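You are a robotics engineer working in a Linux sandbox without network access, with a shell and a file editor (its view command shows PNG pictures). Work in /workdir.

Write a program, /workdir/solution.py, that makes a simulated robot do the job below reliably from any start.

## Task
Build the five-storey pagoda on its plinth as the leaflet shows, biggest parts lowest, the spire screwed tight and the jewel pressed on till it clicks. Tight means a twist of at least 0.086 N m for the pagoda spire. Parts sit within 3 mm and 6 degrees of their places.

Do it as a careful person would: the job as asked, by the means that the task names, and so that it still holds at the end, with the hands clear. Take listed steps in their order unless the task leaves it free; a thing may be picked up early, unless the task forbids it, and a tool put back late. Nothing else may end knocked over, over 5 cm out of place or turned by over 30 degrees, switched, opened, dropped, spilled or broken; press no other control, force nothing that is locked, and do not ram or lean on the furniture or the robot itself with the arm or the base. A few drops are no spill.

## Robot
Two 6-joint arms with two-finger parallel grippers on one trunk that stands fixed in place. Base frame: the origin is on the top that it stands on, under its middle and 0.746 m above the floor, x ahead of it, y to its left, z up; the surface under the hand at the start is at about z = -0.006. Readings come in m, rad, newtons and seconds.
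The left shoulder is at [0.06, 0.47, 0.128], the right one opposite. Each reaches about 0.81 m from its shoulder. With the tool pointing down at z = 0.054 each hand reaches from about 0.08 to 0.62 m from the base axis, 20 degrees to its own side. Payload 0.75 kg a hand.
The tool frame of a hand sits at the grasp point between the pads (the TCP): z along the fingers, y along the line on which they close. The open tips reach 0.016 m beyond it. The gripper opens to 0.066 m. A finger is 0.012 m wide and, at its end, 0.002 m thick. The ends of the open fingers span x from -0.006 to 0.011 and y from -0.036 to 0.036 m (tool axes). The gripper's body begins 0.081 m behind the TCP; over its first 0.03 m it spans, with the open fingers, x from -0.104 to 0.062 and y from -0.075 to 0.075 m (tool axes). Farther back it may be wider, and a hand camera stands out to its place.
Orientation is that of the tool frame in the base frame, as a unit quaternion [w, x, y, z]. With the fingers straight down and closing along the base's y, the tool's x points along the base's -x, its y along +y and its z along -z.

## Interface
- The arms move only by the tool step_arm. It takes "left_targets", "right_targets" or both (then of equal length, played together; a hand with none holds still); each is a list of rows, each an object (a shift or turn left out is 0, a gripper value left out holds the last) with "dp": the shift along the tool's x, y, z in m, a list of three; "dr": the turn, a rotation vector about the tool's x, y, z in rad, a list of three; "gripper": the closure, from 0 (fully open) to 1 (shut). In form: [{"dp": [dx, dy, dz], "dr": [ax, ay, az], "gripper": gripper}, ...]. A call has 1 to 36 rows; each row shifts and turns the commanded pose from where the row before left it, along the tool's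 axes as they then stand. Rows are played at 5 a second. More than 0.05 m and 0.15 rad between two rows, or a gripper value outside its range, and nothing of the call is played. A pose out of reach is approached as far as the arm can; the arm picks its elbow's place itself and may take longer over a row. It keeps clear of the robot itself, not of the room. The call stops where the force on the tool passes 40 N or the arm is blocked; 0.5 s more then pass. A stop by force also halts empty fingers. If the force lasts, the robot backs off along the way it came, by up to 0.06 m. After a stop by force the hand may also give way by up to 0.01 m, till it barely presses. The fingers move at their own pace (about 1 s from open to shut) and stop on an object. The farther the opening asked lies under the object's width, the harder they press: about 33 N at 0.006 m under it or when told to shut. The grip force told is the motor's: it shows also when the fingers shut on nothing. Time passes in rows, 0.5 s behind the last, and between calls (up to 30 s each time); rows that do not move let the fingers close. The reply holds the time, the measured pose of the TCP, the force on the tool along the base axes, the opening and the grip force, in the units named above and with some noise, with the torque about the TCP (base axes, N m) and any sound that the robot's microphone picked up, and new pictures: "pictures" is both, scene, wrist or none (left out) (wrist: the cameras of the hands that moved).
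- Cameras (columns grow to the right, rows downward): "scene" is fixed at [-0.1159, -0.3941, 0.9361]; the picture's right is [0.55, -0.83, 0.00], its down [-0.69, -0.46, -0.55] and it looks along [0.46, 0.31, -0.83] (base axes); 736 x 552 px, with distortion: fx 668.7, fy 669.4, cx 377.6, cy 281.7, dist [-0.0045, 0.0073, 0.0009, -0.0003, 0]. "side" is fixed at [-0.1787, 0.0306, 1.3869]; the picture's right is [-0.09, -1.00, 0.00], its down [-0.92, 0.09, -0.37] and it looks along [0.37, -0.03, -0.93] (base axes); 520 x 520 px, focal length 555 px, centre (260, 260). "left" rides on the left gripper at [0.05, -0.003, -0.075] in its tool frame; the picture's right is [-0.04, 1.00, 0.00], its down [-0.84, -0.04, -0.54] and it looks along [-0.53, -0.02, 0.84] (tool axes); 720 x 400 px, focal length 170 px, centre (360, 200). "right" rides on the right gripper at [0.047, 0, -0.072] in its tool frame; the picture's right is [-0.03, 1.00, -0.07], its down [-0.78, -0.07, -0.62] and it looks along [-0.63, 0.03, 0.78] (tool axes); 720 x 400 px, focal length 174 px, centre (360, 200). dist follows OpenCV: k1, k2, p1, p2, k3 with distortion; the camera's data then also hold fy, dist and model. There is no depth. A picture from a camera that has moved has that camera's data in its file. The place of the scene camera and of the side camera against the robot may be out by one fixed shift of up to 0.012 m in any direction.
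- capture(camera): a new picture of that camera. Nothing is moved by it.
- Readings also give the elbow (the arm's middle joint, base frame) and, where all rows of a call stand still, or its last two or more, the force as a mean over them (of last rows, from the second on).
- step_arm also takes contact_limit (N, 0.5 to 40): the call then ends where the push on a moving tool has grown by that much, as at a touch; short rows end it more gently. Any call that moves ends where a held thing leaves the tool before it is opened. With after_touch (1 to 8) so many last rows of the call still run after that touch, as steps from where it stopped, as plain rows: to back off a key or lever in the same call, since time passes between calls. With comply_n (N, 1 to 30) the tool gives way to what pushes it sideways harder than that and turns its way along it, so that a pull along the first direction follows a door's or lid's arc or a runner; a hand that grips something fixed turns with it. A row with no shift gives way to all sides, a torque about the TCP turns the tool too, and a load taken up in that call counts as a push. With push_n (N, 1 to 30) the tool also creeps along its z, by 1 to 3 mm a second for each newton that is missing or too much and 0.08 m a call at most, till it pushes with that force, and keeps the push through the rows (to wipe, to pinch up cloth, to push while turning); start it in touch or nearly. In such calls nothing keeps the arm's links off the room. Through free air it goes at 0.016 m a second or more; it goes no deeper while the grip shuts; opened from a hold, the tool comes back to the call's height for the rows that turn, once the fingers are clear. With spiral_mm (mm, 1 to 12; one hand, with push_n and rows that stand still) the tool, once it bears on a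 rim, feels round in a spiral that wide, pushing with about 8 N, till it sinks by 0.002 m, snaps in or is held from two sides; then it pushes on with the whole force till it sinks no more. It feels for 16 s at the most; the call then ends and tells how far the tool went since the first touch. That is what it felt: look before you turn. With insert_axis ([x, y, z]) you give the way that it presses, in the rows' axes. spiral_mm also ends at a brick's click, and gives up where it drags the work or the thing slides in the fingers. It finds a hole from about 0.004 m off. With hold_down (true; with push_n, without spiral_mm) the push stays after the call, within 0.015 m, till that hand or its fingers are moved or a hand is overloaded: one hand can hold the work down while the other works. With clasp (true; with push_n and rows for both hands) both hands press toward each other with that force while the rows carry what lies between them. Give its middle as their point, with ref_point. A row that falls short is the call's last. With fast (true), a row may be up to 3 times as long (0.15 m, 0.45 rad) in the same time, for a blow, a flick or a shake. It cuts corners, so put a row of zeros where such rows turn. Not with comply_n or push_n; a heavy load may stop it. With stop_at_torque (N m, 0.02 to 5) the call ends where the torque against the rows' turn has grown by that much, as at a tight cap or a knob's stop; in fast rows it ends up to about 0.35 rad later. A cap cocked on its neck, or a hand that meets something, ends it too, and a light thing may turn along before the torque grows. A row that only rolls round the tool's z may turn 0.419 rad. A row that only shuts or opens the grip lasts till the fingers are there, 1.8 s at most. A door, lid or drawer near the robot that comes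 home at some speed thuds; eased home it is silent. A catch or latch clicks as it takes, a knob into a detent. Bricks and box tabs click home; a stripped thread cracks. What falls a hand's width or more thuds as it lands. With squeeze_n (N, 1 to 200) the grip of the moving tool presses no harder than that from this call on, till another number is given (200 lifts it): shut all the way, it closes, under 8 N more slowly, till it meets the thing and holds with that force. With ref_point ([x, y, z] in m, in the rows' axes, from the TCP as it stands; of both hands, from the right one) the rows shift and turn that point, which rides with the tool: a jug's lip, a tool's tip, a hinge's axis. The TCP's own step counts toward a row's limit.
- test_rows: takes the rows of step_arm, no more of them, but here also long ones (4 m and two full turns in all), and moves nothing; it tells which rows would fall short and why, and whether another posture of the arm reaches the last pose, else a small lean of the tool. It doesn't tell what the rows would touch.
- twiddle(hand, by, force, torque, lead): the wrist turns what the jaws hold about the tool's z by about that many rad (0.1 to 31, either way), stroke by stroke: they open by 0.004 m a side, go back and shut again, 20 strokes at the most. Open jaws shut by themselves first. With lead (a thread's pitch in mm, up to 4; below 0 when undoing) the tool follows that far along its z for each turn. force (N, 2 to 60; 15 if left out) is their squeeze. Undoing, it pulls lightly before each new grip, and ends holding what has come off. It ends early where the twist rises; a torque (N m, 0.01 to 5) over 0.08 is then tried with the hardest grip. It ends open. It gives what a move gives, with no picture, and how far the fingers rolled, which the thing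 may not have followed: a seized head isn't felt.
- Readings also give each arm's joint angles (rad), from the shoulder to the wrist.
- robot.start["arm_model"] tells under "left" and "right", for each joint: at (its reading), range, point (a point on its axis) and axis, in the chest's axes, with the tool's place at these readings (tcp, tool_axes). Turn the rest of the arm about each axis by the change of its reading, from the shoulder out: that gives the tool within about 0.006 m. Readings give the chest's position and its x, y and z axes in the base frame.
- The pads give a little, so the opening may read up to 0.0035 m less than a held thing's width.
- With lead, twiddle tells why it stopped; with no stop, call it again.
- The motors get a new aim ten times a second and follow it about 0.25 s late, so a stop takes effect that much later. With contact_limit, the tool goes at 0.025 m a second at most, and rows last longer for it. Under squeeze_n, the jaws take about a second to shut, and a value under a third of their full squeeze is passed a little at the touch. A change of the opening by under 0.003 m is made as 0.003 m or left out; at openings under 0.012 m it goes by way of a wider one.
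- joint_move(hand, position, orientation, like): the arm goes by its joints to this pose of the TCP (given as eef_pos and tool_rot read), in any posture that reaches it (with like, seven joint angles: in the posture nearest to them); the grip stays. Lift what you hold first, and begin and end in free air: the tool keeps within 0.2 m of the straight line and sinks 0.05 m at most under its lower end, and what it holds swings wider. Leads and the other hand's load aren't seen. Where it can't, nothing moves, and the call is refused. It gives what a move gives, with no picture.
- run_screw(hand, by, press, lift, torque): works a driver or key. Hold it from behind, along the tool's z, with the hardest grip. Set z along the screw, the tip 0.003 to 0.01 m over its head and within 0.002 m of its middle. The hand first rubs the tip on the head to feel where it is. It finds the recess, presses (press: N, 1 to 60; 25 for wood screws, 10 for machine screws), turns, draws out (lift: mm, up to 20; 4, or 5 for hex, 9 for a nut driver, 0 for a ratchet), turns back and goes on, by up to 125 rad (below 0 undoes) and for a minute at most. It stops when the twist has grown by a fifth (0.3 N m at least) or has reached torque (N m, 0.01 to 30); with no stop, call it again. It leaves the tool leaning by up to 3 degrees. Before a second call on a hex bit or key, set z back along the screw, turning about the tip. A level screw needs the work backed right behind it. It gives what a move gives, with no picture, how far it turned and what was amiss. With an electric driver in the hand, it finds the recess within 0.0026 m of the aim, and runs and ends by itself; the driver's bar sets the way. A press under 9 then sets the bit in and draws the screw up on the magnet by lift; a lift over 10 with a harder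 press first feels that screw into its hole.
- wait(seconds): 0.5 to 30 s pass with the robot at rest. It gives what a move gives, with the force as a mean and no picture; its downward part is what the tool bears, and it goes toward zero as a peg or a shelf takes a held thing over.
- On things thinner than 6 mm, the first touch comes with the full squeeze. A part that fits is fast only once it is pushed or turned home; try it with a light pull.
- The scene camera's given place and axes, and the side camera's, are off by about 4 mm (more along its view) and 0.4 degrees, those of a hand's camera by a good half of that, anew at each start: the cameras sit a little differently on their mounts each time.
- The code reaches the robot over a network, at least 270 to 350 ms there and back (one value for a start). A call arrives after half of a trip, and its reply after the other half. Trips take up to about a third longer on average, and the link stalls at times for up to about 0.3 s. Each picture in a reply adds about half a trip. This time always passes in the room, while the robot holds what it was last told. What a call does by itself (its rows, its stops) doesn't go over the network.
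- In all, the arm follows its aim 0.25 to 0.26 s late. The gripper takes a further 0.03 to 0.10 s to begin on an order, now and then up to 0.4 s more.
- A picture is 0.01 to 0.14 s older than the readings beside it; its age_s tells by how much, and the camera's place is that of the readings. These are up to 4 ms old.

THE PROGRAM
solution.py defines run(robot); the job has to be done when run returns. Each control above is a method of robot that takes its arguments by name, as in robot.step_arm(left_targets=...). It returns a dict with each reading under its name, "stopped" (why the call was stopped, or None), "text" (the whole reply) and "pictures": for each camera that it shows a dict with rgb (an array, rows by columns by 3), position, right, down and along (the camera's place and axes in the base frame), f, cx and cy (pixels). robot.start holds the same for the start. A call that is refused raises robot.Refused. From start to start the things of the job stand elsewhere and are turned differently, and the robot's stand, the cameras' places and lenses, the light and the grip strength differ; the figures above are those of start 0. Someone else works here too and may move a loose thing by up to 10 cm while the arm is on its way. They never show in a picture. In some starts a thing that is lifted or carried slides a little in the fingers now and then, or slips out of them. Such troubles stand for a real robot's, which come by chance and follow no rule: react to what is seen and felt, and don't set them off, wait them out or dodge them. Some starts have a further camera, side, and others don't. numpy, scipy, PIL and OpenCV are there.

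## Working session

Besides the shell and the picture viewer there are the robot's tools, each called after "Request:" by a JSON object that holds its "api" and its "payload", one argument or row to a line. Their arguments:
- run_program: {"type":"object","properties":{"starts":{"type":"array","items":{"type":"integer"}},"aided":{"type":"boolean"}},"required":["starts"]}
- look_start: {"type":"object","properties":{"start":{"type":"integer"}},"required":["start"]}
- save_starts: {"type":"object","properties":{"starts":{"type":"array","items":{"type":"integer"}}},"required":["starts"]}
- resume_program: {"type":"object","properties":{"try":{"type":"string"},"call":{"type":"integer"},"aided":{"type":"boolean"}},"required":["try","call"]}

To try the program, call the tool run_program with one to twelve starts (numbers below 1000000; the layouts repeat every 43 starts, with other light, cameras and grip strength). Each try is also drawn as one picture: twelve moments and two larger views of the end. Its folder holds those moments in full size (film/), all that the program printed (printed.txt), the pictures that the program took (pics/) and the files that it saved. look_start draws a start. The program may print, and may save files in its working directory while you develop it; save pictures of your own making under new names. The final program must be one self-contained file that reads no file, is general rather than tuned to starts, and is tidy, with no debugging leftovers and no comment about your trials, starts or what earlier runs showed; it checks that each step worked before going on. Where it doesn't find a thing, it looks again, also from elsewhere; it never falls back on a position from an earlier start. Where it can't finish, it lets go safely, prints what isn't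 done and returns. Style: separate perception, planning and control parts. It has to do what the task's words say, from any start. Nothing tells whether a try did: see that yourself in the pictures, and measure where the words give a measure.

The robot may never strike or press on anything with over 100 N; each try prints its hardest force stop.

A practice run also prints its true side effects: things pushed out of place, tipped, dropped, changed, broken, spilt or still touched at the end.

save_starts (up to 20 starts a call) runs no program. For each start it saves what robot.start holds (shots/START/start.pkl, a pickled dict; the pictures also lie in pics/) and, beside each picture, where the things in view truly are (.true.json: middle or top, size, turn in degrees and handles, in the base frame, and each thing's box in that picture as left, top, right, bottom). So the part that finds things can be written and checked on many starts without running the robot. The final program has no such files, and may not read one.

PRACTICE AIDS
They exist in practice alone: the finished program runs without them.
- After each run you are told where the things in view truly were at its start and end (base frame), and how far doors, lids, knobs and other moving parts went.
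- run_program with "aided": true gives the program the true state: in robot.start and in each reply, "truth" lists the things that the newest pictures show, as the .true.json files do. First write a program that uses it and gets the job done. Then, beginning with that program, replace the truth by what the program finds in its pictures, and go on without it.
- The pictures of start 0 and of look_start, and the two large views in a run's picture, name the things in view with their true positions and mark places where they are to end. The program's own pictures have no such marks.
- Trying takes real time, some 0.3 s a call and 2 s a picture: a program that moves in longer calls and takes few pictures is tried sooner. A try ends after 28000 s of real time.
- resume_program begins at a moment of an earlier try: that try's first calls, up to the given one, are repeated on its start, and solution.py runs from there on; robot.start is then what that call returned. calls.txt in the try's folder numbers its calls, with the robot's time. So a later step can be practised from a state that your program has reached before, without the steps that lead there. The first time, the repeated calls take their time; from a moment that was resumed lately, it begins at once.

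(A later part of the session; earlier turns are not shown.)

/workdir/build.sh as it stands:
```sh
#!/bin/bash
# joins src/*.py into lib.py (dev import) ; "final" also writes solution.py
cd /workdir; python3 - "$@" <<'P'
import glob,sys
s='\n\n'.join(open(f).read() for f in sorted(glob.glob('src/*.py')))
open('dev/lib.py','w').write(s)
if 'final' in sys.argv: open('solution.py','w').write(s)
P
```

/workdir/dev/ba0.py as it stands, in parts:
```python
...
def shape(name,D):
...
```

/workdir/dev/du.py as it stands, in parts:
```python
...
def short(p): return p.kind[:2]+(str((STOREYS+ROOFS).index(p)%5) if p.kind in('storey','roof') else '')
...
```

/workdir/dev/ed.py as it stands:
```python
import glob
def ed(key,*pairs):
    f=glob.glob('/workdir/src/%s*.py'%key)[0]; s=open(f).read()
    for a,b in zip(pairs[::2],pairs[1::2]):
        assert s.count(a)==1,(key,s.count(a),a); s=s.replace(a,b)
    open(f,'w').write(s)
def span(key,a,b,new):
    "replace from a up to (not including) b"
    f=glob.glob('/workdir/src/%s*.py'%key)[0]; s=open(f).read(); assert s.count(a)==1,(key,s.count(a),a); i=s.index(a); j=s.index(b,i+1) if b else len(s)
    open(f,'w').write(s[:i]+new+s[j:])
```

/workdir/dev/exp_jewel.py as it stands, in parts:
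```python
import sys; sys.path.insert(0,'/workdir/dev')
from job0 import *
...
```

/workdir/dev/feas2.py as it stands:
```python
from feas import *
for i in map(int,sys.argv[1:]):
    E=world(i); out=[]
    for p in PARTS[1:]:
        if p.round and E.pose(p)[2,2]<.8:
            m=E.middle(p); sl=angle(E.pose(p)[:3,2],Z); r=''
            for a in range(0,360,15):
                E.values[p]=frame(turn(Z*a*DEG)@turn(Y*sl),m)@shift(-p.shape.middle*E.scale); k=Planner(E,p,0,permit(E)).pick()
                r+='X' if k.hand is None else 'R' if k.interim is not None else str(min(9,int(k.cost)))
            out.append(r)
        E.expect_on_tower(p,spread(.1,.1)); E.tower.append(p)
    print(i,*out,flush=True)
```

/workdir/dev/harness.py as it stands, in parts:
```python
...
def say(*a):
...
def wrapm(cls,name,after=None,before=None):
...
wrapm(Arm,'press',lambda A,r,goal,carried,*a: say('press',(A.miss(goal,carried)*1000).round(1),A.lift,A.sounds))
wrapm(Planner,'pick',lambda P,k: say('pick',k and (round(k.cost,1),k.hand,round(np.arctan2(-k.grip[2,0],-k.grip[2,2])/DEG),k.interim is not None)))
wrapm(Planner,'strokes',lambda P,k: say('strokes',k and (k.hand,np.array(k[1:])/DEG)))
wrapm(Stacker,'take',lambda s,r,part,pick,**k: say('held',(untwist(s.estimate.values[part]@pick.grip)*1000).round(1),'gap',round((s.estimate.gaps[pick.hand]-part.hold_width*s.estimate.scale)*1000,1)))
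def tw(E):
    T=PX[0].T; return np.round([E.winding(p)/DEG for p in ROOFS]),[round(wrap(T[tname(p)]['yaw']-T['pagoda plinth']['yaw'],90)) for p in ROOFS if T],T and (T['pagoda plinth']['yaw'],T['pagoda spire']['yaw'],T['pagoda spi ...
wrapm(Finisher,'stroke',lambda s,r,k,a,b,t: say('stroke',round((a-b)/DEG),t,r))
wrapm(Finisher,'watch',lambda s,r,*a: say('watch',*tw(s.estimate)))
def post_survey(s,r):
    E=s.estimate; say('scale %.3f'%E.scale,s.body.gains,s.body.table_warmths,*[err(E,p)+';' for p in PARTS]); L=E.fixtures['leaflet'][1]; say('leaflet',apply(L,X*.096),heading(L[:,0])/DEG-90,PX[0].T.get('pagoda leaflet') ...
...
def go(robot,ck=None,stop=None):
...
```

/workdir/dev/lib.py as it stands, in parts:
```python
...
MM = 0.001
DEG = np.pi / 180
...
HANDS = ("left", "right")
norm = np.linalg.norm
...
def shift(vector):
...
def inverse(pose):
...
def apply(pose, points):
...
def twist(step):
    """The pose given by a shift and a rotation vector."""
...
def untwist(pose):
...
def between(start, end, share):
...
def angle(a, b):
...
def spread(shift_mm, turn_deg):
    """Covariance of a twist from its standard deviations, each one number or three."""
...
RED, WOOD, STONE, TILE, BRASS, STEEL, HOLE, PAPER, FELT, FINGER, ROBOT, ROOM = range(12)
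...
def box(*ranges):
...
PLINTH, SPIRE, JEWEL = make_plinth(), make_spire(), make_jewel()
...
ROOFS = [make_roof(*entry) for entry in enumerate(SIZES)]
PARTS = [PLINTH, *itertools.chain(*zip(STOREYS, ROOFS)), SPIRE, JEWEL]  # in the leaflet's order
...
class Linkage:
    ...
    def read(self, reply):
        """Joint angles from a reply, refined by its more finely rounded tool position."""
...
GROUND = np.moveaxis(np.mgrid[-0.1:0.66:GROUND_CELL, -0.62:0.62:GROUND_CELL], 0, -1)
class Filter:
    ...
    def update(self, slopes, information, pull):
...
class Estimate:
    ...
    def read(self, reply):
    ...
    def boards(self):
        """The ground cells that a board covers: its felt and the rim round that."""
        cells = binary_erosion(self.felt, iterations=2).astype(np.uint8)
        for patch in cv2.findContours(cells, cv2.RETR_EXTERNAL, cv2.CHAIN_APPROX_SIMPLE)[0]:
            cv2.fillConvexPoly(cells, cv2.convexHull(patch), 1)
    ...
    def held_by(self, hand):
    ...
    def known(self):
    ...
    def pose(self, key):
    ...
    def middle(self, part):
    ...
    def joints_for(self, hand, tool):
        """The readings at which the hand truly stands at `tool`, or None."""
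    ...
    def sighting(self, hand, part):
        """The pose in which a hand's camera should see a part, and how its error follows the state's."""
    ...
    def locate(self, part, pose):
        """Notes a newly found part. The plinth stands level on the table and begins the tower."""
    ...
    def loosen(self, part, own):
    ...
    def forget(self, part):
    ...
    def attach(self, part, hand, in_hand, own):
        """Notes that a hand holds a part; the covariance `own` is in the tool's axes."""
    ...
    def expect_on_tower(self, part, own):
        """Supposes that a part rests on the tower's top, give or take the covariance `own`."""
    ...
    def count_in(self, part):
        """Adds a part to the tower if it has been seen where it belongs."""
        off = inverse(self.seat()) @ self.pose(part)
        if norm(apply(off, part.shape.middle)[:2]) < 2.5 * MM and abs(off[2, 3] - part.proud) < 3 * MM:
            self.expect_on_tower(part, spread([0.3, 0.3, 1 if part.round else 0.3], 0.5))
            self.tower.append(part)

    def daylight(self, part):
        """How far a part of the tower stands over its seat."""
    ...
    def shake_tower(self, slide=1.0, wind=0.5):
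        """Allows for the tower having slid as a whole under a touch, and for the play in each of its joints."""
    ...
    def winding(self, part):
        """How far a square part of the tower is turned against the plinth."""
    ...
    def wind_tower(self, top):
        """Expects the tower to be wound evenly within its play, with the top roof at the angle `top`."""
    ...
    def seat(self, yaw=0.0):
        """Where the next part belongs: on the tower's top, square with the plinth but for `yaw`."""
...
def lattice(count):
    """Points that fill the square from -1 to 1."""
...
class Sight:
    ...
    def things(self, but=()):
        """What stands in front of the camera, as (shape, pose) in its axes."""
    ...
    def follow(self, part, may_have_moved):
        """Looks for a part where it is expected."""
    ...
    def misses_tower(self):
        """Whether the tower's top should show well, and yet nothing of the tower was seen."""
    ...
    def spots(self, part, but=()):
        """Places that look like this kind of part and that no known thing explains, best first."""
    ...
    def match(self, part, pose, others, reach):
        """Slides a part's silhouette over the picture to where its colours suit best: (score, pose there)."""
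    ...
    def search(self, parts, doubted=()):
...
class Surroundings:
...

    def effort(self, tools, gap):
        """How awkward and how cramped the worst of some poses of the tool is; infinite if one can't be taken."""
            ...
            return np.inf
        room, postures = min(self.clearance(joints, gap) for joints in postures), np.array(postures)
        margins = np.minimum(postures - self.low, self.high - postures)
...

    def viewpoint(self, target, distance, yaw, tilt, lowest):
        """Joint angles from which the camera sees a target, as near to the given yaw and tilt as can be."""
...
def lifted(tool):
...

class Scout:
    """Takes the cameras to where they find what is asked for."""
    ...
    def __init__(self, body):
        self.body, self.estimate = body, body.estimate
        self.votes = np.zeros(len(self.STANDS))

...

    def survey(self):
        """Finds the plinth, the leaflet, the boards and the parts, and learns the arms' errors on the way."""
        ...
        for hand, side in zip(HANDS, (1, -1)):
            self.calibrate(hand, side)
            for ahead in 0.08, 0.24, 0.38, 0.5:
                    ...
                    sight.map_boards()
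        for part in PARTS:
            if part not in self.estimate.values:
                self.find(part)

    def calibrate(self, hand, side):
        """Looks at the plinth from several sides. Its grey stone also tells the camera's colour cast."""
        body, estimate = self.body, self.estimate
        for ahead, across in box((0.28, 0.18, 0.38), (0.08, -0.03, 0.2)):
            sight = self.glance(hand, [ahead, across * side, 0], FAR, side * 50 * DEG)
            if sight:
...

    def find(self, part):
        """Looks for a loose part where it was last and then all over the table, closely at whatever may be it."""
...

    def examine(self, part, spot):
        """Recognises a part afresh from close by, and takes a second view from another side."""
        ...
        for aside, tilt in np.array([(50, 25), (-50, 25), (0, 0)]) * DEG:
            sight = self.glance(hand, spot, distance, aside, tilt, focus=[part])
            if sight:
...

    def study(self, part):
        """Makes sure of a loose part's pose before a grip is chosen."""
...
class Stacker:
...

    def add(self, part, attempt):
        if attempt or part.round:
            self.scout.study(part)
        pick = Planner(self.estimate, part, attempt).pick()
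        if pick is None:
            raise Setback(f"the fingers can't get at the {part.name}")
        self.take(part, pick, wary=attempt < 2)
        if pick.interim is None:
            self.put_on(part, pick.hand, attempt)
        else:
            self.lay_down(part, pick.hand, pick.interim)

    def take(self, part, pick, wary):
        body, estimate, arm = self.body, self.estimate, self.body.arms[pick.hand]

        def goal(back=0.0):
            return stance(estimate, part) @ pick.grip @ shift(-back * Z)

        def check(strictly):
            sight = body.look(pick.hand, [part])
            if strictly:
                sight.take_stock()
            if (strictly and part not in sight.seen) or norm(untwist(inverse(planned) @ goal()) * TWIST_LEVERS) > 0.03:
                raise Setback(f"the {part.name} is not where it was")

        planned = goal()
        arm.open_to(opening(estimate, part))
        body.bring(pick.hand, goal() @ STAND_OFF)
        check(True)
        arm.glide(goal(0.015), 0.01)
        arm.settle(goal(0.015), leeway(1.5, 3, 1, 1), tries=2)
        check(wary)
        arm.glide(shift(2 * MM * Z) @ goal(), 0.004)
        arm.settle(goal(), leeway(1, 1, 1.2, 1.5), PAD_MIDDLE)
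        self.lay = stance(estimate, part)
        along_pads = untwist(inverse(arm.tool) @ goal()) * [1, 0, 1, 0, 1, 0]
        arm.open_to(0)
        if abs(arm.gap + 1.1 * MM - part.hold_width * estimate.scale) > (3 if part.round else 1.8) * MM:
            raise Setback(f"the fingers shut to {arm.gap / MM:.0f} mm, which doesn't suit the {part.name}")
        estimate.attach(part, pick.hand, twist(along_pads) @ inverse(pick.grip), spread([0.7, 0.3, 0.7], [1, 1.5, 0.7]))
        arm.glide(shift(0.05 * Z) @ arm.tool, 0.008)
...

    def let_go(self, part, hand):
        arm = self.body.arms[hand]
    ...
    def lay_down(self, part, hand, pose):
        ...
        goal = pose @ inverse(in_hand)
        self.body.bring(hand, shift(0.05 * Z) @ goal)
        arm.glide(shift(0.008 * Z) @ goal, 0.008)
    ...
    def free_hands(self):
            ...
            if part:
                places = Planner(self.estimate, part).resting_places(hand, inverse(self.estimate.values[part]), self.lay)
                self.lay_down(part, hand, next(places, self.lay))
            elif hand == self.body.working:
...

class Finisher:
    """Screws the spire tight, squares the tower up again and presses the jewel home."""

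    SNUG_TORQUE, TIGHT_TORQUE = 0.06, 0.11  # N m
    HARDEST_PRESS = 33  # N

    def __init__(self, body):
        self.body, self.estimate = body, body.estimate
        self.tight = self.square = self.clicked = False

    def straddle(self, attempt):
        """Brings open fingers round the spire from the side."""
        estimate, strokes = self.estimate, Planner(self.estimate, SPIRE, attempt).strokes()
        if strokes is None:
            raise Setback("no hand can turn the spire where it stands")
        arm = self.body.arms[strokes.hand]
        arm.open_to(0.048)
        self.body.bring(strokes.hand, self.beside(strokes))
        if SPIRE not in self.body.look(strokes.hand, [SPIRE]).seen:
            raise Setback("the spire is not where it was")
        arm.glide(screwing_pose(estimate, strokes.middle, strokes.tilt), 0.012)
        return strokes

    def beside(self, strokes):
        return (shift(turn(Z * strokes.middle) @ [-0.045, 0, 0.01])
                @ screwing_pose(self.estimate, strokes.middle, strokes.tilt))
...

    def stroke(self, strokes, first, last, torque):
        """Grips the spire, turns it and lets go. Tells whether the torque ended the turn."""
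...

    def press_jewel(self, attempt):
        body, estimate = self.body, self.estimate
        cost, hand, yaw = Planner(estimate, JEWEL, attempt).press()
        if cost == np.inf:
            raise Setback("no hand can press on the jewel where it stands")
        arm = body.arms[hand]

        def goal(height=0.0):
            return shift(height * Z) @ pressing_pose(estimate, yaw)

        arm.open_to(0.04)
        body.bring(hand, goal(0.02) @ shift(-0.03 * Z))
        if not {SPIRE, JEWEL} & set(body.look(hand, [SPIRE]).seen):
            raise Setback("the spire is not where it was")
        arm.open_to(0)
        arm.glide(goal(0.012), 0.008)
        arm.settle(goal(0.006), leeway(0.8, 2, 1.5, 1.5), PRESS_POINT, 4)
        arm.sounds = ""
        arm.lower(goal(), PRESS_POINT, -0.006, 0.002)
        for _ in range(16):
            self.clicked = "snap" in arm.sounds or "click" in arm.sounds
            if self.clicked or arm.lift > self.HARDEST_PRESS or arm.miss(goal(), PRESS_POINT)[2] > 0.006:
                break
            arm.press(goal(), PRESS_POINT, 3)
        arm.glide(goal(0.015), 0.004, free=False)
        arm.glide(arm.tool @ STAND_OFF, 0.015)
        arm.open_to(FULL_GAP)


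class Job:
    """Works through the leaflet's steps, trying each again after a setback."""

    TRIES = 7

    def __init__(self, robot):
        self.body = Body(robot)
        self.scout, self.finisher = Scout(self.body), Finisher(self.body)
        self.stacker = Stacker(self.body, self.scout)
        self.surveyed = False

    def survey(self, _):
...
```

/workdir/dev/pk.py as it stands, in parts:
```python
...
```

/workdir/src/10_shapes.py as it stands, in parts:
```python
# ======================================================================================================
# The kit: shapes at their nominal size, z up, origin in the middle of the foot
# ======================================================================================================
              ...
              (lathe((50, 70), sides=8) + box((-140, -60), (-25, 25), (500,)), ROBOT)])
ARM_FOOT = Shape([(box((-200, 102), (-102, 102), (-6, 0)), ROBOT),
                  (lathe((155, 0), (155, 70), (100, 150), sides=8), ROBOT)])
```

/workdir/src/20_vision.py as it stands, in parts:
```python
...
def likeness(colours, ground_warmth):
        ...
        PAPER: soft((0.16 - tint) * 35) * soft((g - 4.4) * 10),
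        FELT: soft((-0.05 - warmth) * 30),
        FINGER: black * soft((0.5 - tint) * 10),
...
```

View /workdir/view/s.png

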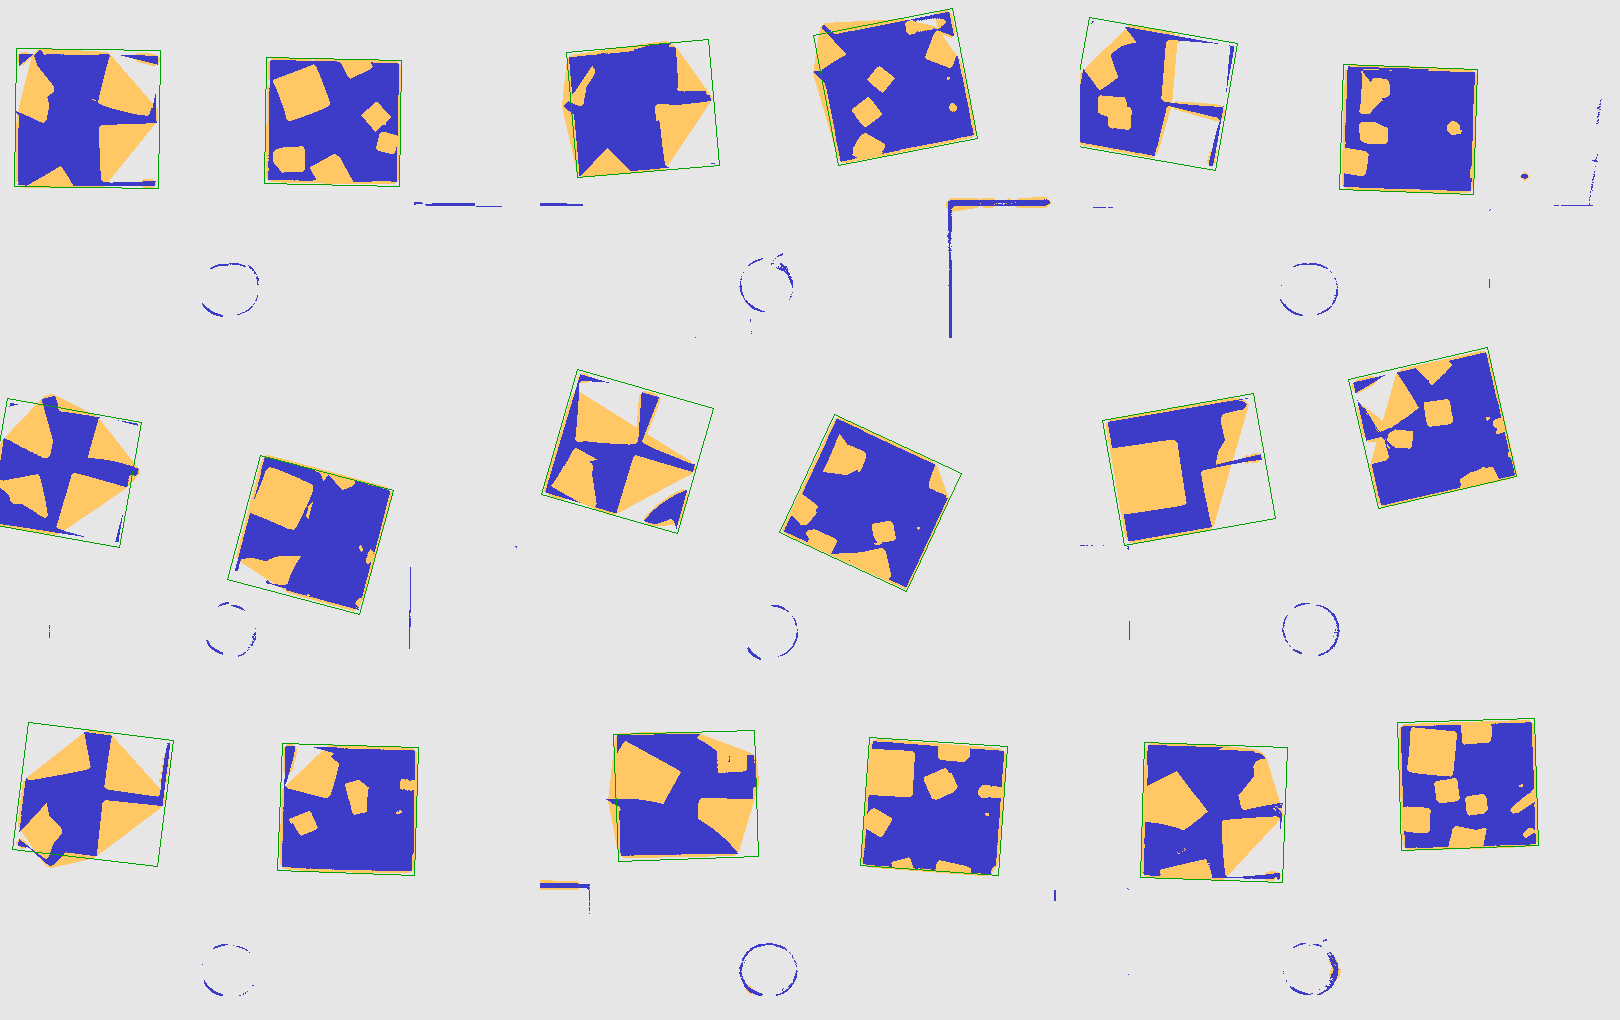

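```bash
cd /workdir && cat > /tmp/e2.py <<'E'
import sys; sys.path.insert(0,'/workdir/dev')
from ed import *
span('10','ARM_FOOT = ',None,'''ARM_FOOT = Shape([(lathe((190, -6), (190, 5), sides=8), ROBOT), (box((-200, 0), (-60, 60), (0, 60)), ROBOT),
                  (lathe((155, 0), (155, 70), (100, 150), sides=8), ROBOT)])
''')
ed('20','''FELT: soft((-0.05 - warmth) * 30),''','''FELT: soft((-0.05 - warmth) * 30) * soft((b - 4.2) * 10),''')
ed('30','''        """The ground cells that a board covers: its felt and the rim round that."""
        cells = binary_erosion(self.felt, iterations=2).astype(np.uint8)
''','''        """The ground cells that a board covers: its felt and the rim round that. The arms' mats are as blue."""
        mats = [(np.abs(GROUND - link.foot[:2] + [0.1, 0]) < [0.21, 0.11]).all(-1) for link in self.links.values()]
        cells = binary_erosion(self.felt & ~np.any(mats, 0), iterations=2).astype(np.uint8)
''')
span('60','        for part in PARTS:\n            if part not in self.estimate.values:\n                self.find(part)','    def calibrate','''        for part in PARTS[:-1]:  # the jewel is in nobody's way, and is easier to find on a cleared table
            if part not in self.estimate.values:
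                self.find(part)

''')
span('60','    def find(self, part):','    def examine','''    def find(self, part, attempt=0):
        """Looks for a loose part where it was last and then all over the table, closely at whatever may be it."""
        estimate, examined = self.estimate, np.zeros((0, 3))
        last = estimate.middle(part) * [1, 1, 0] if part in estimate.values else np.mean(
            [estimate.middle(other) for other in estimate.known() if other.kind != "roof"], 0) * [0.7, 1, 0]
        estimate.forget(part)
        for place in [last, *sorted(self.LOOKOUTS, key=lambda place: norm(place - last))]:
            sight = self.glance(nearest_hand(place), place, FAR - 0.03 * (attempt % 3), swerve(attempt) * 2)
            if not sight:
                continue
            sight.take_stock()
            for spot in [] if part in sight.seen else sight.spots(part)[:3]:
                if part not in estimate.values and (norm(examined - spot, axis=1) > 0.03).all():
                    examined = np.vstack([examined, spot])
                    self.examine(part, spot, attempt)
            if part in estimate.values:
                return

''')
ed('60','''    def examine(self, part, spot):''','''    def examine(self, part, spot, attempt):''',
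'''self.glance(hand, spot, distance, aside, tilt, focus=[part])''','''self.glance(hand, spot, distance, aside + swerve(attempt), tilt, focus=[part])''',
'''class Scout:''','''def swerve(attempt):
    """An angle by which views differ from one attempt to the next."""
    return 40 * DEG * np.sin(2.4 * attempt)


class Scout:''')
span('60','    def study(self, part):','# ======================================================================================================\n# The job: building','''    def study(self, part, attempt):
        """Makes sure of a loose part's pose before a grip is chosen."""
        estimate = self.estimate
        if part in estimate.values:
            last = estimate.pose(part)
            self.examine(part, [*estimate.middle(part)[:2], estimate.table + 0.01], attempt)
            if part in estimate.values:
                return
            estimate.locate(part, last)
        self.find(part, attempt)
        if part not in estimate.values:
            raise Setback(f"the {part.name} was not found")

    def tower_views(self, attempt):
        """Looks at the tower's top from several sides, and seeks the tower where it isn't seen at once."""
        estimate = self.estimate
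        for aside in np.array([35, -35, 0, 70]) * DEG:
            top = estimate.tower[-1]
            sight = self.glance(self.body.working or HANDS[0], estimate.seat()[:3, 3], 0.12 if top.round else 0.18,
                                aside + swerve(attempt), (45 if top.round else 25) * DEG, focus=[top])
            if sight:
                for part in [part for part in estimate.tower if not part.round][:-3:-1]:
                    if not set(estimate.tower) & set(sight.seen):
                        sight.search([part], estimate.tower)
                yield sight

    def check_tower(self, attempt, coming=None):
        """Counts what is on the tower: also the coming part if it sits there after all, but none that has left."""
        estimate, sightings = self.estimate, Counter()
        last = estimate.values.pop(coming, None)
        for sight in self.tower_views(attempt):
            sightings.update(list(sight.seen))
            if coming:
                estimate.expect_on_tower(coming, spread(0.7, 1.5))
                sight.follow(coming, False)
                if coming in sight.seen and estimate.count_in(coming):
                    return
                estimate.forget(coming)
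            if sightings[estimate.tower[-1]] > bool(coming):
                break
        if last is not None:
            estimate.locate(coming, last)
        if not any(sightings[part] for part in estimate.tower):
            raise Setback("the tower was not found")
        while not sightings[estimate.tower[-1]]:
            estimate.tower.pop()


''')
ed('30','''        if norm(apply(off, part.shape.middle)[:2]) < 2.5 * MM and abs(off[2, 3] - part.proud) < 3 * MM:
            self.expect_on_tower(part, spread([0.3, 0.3, 1 if part.round else 0.3], 0.5))
            self.tower.append(part)
''','''        if norm(apply(off, part.shape.middle)[:2]) < 2.5 * MM and abs(off[2, 3] - part.proud) < 3 * MM:
            self.expect_on_tower(part, spread([0.3, 0.3, 1 if part.round else 0.3], 0.5))
            self.tower.append(part)
        return part in self.tower
''')
span('60','    def add(self, part, attempt):','    def let_go','''    def add(self, part, attempt):
        if attempt:
            self.scout.check_tower(attempt, part)
        if len(self.estimate.tower) != PARTS.index(part):
            return
        if attempt or part.round or part not in self.estimate.values:
            self.scout.study(part, attempt)
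        pick = Planner(self.estimate, part, attempt, self.body.permits).pick()
        if pick.hand is None:
            raise Setback(f"the fingers can't get at the {part.name}")
        self.take(part, pick, wary=attempt < 2)
        if pick.interim is None:
            self.put_on(part, pick.hand, attempt)
        else:
            self.lay_down(part, pick.hand, pick.interim)

    def take(self, part, pick, wary):
        body, estimate, arm = self.body, self.estimate, self.body.arms[pick.hand]

        def goal(back=0.0):
            return stance(estimate, part) @ pick.grip @ shift(-back * Z)

        def check(strictly):
            sight = body.look(pick.hand, [part])
            if strictly:
                sight.take_stock()
            if (strictly and part not in sight.seen) or norm(untwist(inverse(planned) @ goal()) * TWIST_LEVERS) > 0.03:
                raise Setback(f"the {part.name} is not where it was")
            joints = estimate.joints_for(pick.hand, goal())
            if joints is None or Surroundings(estimate, pick.hand, [part]).clearance(joints, pick.gap) < -MM:
                raise Setback(f"the way to the {part.name} is no longer free")

        planned = goal()
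        arm.open_to(pick.gap)
        body.bring(pick.hand, goal() @ STAND_OFF)
        check(True)
        arm.glide(goal(0.015), 0.01)
        arm.settle(goal(0.015), leeway(1.5, 3, 1, 1), tries=2)
        check(wary)
        arm.glide(shift(2 * MM * Z) @ goal(), 0.004)
        arm.settle(goal(), leeway(1, 1, 1.2, 1.5), PAD_MIDDLE)
        if norm(arm.miss(goal(), PAD_MIDDLE)[:3]) > 4.5 * MM:
            raise Setback(f"the fingers didn't get down to the {part.name}")
        self.lay = stance(estimate, part)
        along_pads = untwist(inverse(arm.tool) @ goal()) * [1, 0, 1, 0, 1, 0]
        arm.open_to(0)
        excess, allowed = arm.gap + 1.1 * MM - part.hold_width * estimate.scale, (3 if part.round else 1.8) * MM
        if not -allowed < excess < allowed + pick.gap - opening(estimate, part):
            raise Setback(f"the fingers shut to {arm.gap / MM:.0f} mm, which doesn't suit the {part.name}")
        estimate.attach(part, pick.hand, twist(along_pads) @ inverse(pick.grip), spread([0.7, 0.3, 0.7], [1, 1.5, 0.7]))
        arm.glide(lifted(arm.tool), 0.008)
        body.look(pick.hand, [part])

    def put_on(self, part, hand, attempt):
        body, estimate, arm = self.body, self.estimate, self.body.arms[hand]

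        def goal(height=0.0, aside=0.0):
            return shift(Z * height + aside) @ estimate.seat(yaw) @ inverse(estimate.values[part])

        def check(*focus):
            if body.look(hand, focus).misses_tower() and attempt % 3 < 2:
                raise Setback("the tower is not where it was")

        cost, yaw = Planner(estimate, part, attempt).seat(hand, inverse(estimate.values[part]))
        if cost == np.inf:
            raise Setback(f"the {part.name} can't go on the tower as it is held")
        peg = peg_height(estimate)
        body.bring(hand, Surroundings(estimate, hand, HANDS).peek(goal(peg + 0.025), body.pictures[hand]))
        check(part, estimate.tower[-1])
        for aside in self.ASIDES:
            arm.glide(goal(peg + 0.014), 0.012)
            arm.glide(goal(peg + 0.005), 0.004)
            arm.settle(goal(peg + 0.004), leeway(1, 2, 0.6, 0.6), estimate.values[part])
            check(part)
            arm.settle(goal(peg + 0.002, aside), leeway(0.5, 1.5, 0.9, 0.9), estimate.values[part])
            left = arm.lower(goal(0, aside), estimate.values[part], peg - 0.004, 0.002)
            if left < peg - 0.004:
                left = arm.lower(goal(0, aside), estimate.values[part], part.proud + 0.8 * MM, 0.005)
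            if left < part.proud + 2.2 * MM:
                break
            estimate.shake_tower()
        else:
            raise Setback(f"the {part.name} didn't go on")
        self.let_go(part, hand)
        estimate.shake_tower()
        if part not in body.look(hand, [part]).seen or not estimate.count_in(part):
            raise Setback(f"the {part.name} wasn't seen to sit on the tower")

''')
ed('60','''        self.body.bring(hand, shift(0.05 * Z) @ goal)''','''        self.body.bring(hand, lifted(goal))''',
'''                places = Planner(self.estimate, part).resting_places(hand, inverse(self.estimate.values[part]), self.lay)
                self.lay_down(part, hand, next(places, self.lay))''',
'''                arm.glide(shift(0.03 * Z) @ arm.tool, 0.006)
                grip = inverse(self.estimate.values[part])
                self.lay_down(part, hand, next(Planner(self.estimate, part).resting_places(hand, grip, self.lay), self.lay))''')
ed('40','''    def viewpoint(self, target''','''    def peek(self, tool, picture):
        """A pose near `tool` from which the camera sees the tower's top past the part in the fingers."""
        estimate, gap, top = self.estimate, self.estimate.gaps[self.hand], self.estimate.tower[-1]
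        load, to_camera = estimate.held_by(self.hand), inverse(estimate.values[self.hand, "mount"])
        blinds = [(make_fingers(gap), to_camera), (load.bulk, to_camera @ estimate.values[load] @ estimate.sized)]

        def drawback(offset):
            seen = to_camera @ inverse(shift(offset) @ tool) @ estimate.pose(top)
            return 3 * norm(offset) - picture.exposure(top.bulk, seen, blinds)

        stops = (shift(offset) @ tool for offset in sorted(0.12 * np.c_[lattice(9), np.zeros(81)], key=drawback))
        return next((stop for stop in stops if self.effort([stop, between(stop, tool, 0.5)], gap, load) < 2), tool)

    def viewpoint(self, target''',
'''    def effort(self, tools, gap):''','''    def effort(self, tools, gap, load=None):''',
'''min(self.clearance(joints, gap) for joints in postures)''','''min(self.clearance(joints, gap, load) for joints in postures)''')
span('60','class Finisher:','    def straddle','''class Finisher:
    """Screws the spire tight, squares the tower up again and presses the jewel home."""

    SNUG_TORQUE, TIGHT_TORQUE = 0.06, 0.11  # N m, beyond the joints' friction
    SLIPPING_TORQUE = 0.19  # N m, as read, with that friction in it
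    HARDEST_PRESS = 33  # N

    def __init__(self, body, scout):
        self.body, self.scout, self.estimate = body, scout, body.estimate
        self.snug = self.square = self.inspected = False

    def expect(self, part, attempt):
        if attempt:
            self.scout.check_tower(attempt)
        if part not in self.estimate.tower:
            raise Setback(f"the {part.name} is no longer on the tower")

''')
span('60','    def straddle','    def beside','''    def straddle(self, attempt):
        """Brings open fingers round the spire from the side."""
        self.expect(SPIRE, attempt)
        estimate, strokes = self.estimate, Planner(self.estimate, SPIRE, attempt).strokes()
        if strokes is None:
            raise Setback("no hand can turn the spire where it stands")
        arm = self.body.arms[strokes.hand]
        arm.open_to(0.048)
        self.body.bring(strokes.hand, self.beside(strokes))
        if SPIRE not in self.body.look(strokes.hand, [SPIRE]).seen:
            raise Setback("the spire is not where it was")
        arm.glide(screwing_pose(estimate, strokes.middle, strokes.tilt), 0.012)
        return strokes

''')
span('60','    def stroke(self, strokes, first','    def press_jewel','''    def stroke(self, strokes, headings, torque):
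        """Grips the spire at the first heading, turns it through the others and lets go. Tells whether it resisted."""
        arm = self.body.arms[strokes.hand]
        self.swing(strokes, headings[0])
        arm.settle(shift(MM * Z) @ screwing_pose(self.estimate, headings[0], strokes.tilt), leeway(1.5, 2, 2, 5),
                   PAD_MIDDLE, tries=2)
        arm.open_to(0)
        if abs(arm.gap - SPIRE.hold_width) > 4 * MM:
            raise Setback("the fingers missed the spire")
        reply = [self.swing(strokes, to, free=False, stop_at_torque=torque) for to in headings[1:]][-1]
        arm.open_to(0.045)
        return bool(reply["stopped"]) or reply[f"{strokes.hand}_wrist_torque"][2] > self.SLIPPING_TORQUE

    def withdraw(self, strokes):
        self.swing(strokes, strokes.middle)
        self.body.arms[strokes.hand].glide(self.beside(strokes), 0.015)

    def watch(self, hand, winding=None):
        """Looks at the tower after a stroke, expecting its top roof to be wound by some angle."""
        if winding is None:
            self.estimate.shake_tower()
        else:
            self.estimate.wind_tower(winding)
        self.estimate.loosen(SPIRE, spread([0, 0, 0.7], 0))
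        if not set(self.estimate.tower) & set(self.body.look(hand).seen):
            raise Setback("the tower is not where it was")

    def run_down(self, strokes):
        """Turns the spire in long strokes till it resists."""
        for count in range(int(7 * 360 * DEG / (strokes.first - strokes.last))):
            resisted = self.stroke(strokes, (strokes.first, strokes.last), self.SNUG_TORQUE)
            if resisted or count % 4 == 0:
                self.watch(strokes.hand, -7 * DEG if self.estimate.winding(ROOFS[-1]) > -3 * DEG else None)
            if resisted:
                self.snug = self.estimate.daylight(SPIRE) < 0.6 * MM
                return
        self.withdraw(strokes)
        raise Setback("the spire keeps turning")

    def tighten(self, attempt):
        """Once the spire is snug only short strokes follow, so that it can't roll far in slipping fingers. It is
        tight when it has resisted twice, or has outlasted more strokes than the thread that was left could take."""
        strokes, resisted = self.straddle(attempt), 0
        for _ in range(8):
            if not self.snug:
                self.run_down(strokes)
            for count in range(18):
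                resisted += self.stroke(strokes, strokes.middle + np.array([17, -17]) * DEG, self.TIGHT_TORQUE)
                self.snug |= resisted > 0
                if resisted == 2 or (count and not self.snug):
                    break
                self.watch(strokes.hand)
            if self.snug:
                self.estimate.fastened.add(SPIRE)
                self.snug = self.square = False
                break
        self.withdraw(strokes)

    def twist_left(self):
        return max(abs(self.estimate.winding(roof)) for roof in ROOFS)

    def square_up(self, attempt):
        """Screwing winds the storeys round within their play. The upper joints give first, so the spire is turned
        back too far, to reach the lower ones, and is then rocked to the middle."""
        strokes = self.straddle(attempt)
        windings = np.r_[self.estimate.winding(ROOFS[-1]), np.array([6.5, -3, 0]) * DEG]
        self.stroke(strokes, strokes.middle + windings, self.SNUG_TORQUE)
        self.withdraw(strokes)
        self.watch(strokes.hand, 0.0)
        self.square = self.twist_left() < min(4.2 + 0.6 * attempt, 6) * DEG

    def inspect(self, attempt):
        self.estimate.shake_tower()
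        self.scout.check_tower(attempt)
        self.square = self.twist_left() < 5.5 * DEG
        self.inspected = self.square and JEWEL in self.estimate.tower

''')
span('60','    def press_jewel',None,'''    def press_jewel(self, attempt):
        """Presses on the jewel's tip with the backs of the shut fingers, harder and harder till it clicks."""
        self.expect(JEWEL, attempt)
        body, estimate = self.body, self.estimate
        cost, hand, yaw = Planner(estimate, JEWEL, attempt).press()
        if cost == np.inf:
            raise Setback("no hand can press on the jewel where it stands")
        arm = body.arms[hand]

        def goal(height=0.0):
            return shift(height * Z) @ pressing_pose(estimate, yaw)

        arm.open_to(0.04)
        body.bring(hand, goal(0.02) @ shift(-0.03 * Z))
        if not {SPIRE, JEWEL} & set(body.look(hand, [SPIRE]).seen):
            raise Setback("the spire is not where it was")
        arm.open_to(0)
        arm.glide(goal(0.012), 0.008)
        arm.settle(goal(0.006), leeway(0.8, 2, 1.5, 1.5), PRESS_POINT, 4)
        arm.sounds = ""
        arm.lower(goal(), PRESS_POINT, -0.006, 0.002)
        for _ in range(16):
            if "snap" in arm.sounds or "click" in arm.sounds:
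                estimate.fastened.add(JEWEL)
            if JEWEL in estimate.fastened or arm.lift > self.HARDEST_PRESS or arm.miss(goal(), PRESS_POINT)[2] > 0.006:
                break
            arm.press(goal(), PRESS_POINT, 3)
        arm.glide(goal(0.015), 0.004, free=False)
        arm.glide(arm.tool @ STAND_OFF, 0.015)


class Job:
    """Works through the leaflet's steps, trying each again after a setback."""

    TRIES = 9

    def __init__(self, robot):
        self.body = Body(robot)
        self.scout = Scout(self.body)
        self.stacker, self.finisher = Stacker(self.body, self.scout), Finisher(self.body, self.scout)

    def open_steps(self):
        estimate, finisher = self.body.estimate, self.finisher
        adding = [(part in estimate.tower, f"put the {part.name} on", functools.partial(self.stacker.add, part))
                  for part in PARTS[1:]]
        steps = [(self.scout.surveyed, "find the parts", self.scout.survey), *adding[:-1],
                 (SPIRE in estimate.fastened, "screw the spire tight", finisher.tighten),
                 (finisher.square, "square the storeys up", finisher.square_up), adding[-1],
                 (JEWEL in estimate.fastened, "press the jewel till it clicks", finisher.press_jewel),
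                 (finisher.inspected, "inspect the pagoda", finisher.inspect)]
        return [(name, action) for done, name, action in steps if not done]

    def attempt(self, name, action, *arguments):
        try:
            action(*arguments)
        except Setback as setback:
            print(f"Trying to {name}: {setback}.")
            return False
        return True

    def work(self):
        tries = Counter()
        while self.open_steps() and tries[self.open_steps()[0][0]] < self.TRIES:
            name, action = self.open_steps()[0]
            if self.body.estimate.holders or not self.attempt(name, action, tries[name]):
                self.attempt("free the hands", self.stacker.free_hands)
            tries[name] += 1
        if self.body.working:
            self.attempt("clear the hands", self.body.park, self.body.working)
        left = [name for name, _ in self.open_steps()]
        print("Not done: " + "; ".join(left) + "." if left else "The pagoda is built.")


def run(robot):
    Job(robot).work()
''')
ed('60','''    def survey(self):''','''    def survey(self, attempt):''','''self.calibrate(hand, side)''','''self.calibrate(hand, side, attempt)''','''    def calibrate(self, hand, side):''','''    def calibrate(self, hand, side, attempt):''',
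'''FAR, side * 50 * DEG)''','''FAR, side * 50 * DEG + swerve(attempt))''',
'''                self.find(part)

''','''                self.find(part)
        self.surveyed = True

''','''        self.votes = np.zeros(len(self.STANDS))''','''        self.votes, self.surveyed = np.zeros(len(self.STANDS)), False''')
E
python3 /tmp/e2.py && ./build.sh && cd dev && (python3 feas2.py 5 4 & python3 feas2.py 29 33; wait)
```

```text
29 222222222223322222332222 RRRRR3RRRRRRRXXXXXXXXRRR
5 222222221222222222112222 RRRR33RRRRRRRRRRRRRRRRRR
33 222222221222222222112222 2222233RRRRRR444RRRRRR33
4 222221111222222221111222 222223RRRRR4444RRRRRR222
```

```bash
cd /workdir && ls runs/033_start2 | grep -v -e '\.pk' -e '\.ck'; ls runs/033_start2/film | head -20; ls runs/033_start2/pics | tail -4; free -m; python3 - <<'E'
s=open('/workdir/dev/harness.py').read()
s=s.replace("say('pick',k and (","say('pick',k.hand and (").replace("k.interim is not None)))","round(k.gap*1000),k.interim is not None and k.interim[:3,3])))")
s=s.replace("lambda s,r,k,a,b,t: say('stroke',round((a-b)/DEG),t,r))","lambda s,r,k,h,t: say('stroke',np.diff(h)/DEG,t,r))")
s=s.replace("def post_survey(s,r):","def post_survey(s,r,*a):")
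s=s.replace("for p in ROOFS if T]","for p in PARTS[1:11] if T]")
s=s.replace("wrapm(Planner,'strokes'","wrapm(Arm,'permits',lambda A,r,g: say('permits',r))\nwrapm(Finisher,'inspect',lambda s,r,*a: say('inspect',*tw(s.estimate)))\nwrapm(Planner,'strokes'")
open('/workdir/dev/harness.py','w').write(s)
E
cat > solution.py <<'E'
import sys; sys.path.insert(0,'/workdir/dev')
from harness import *
def run(robot): go(robot)
E
python3 -m pyflakes dev/lib.py 2>&1 | head; cat > /tmp/t.py <<'E'
import sys; sys.path.insert(0,'/workdir/dev')
from pk import *
import re
for l in open('/workdir/runs/033_start2/say.txt'):
    m=re.match(r'(\d+) look',l)
    if not m: continue
    S,f=pk('033_start2',int(m[1])); E=S.estimate
    if len(f)==2 and E.held_by(S.hand):
        p=f[0]; t0=time.time(); c,yaw=Planner(E,p).seat(S.hand,inverse(E.values[p])); g=shift(Z*(peg_height(E)+.025))@E.seat(yaw)@inverse(E.values[p])
        st=Surroundings(E,S.hand,HANDS).peek(g,S.picture); E.joints[S.hand]=E.joints_for(S.hand,st)
        e1=S.picture.exposure(E.tower[-1].bulk,E.sighting(S.hand,E.tower[-1])[0],S.things(E.tower))
        E.joints[S.hand]=E.joints_for(S.hand,shift(-.021*Z)@g)
        print(short(p),(inverse(g)@st)[:3,3],round(e1,2),round(S.picture.exposure(E.tower[-1].bulk,E.sighting(S.hand,E.tower[-1])[0],S.things(E.tower)),2),round(time.time()-t0,2))
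E
python3 /tmp/t.py
```

```text
calls.txt
film
film.png
pics
printed.txt
say.txt
solution.py
trace.txt
00_0s.png
01_46s.png
02_88s.png
03_165s.png
04_235s.png
05_333s.png
06_465s.png
07_639s.png
08_838s.png
09_1036s.png
10_1217s.png
11_1370s.png
595_right.json
595_right.png
599_left.json
599_left.png
               total        used        free      shared  buff/cache   available
Mem:            3984         365        3203          13         652        3619
Swap:              0           0           0
python3.13: No module named pyflakes
st0 [-0.    0.11  0.  ] 0.94 0.51 0.07
ro0 [ 0.01 -0.15 -0.  ] 1.0 0.0 0.07
st1 [ 0.02 -0.08 -0.  ] 0.87 0.54 0.05
ro1 [-0.01 -0.13 -0.  ] 1.0 0.0 0.07
st2 [-0.04 -0.01 -0.  ] 0.88 0.49 0.06
ro2 [-0.04 -0.12 -0.  ] 1.0 0.0 0.06
st3 [ 0.02 -0.08 -0.01] 0.97 0.65 0.05
ro3 [-0.05  0.03  0.01] 0.88 0.02 0.06
st4 [ 0.01 -0.04 -0.  ] 0.88 0.68 0.06
ro4 [-0.06 -0.03  0.  ] 1.0 0.01 0.06
sp [-0.06  0.09 -0.06] 1.0 0.41 0.07
je [0. 0. 0.] 1.0 1.0 0.07
```

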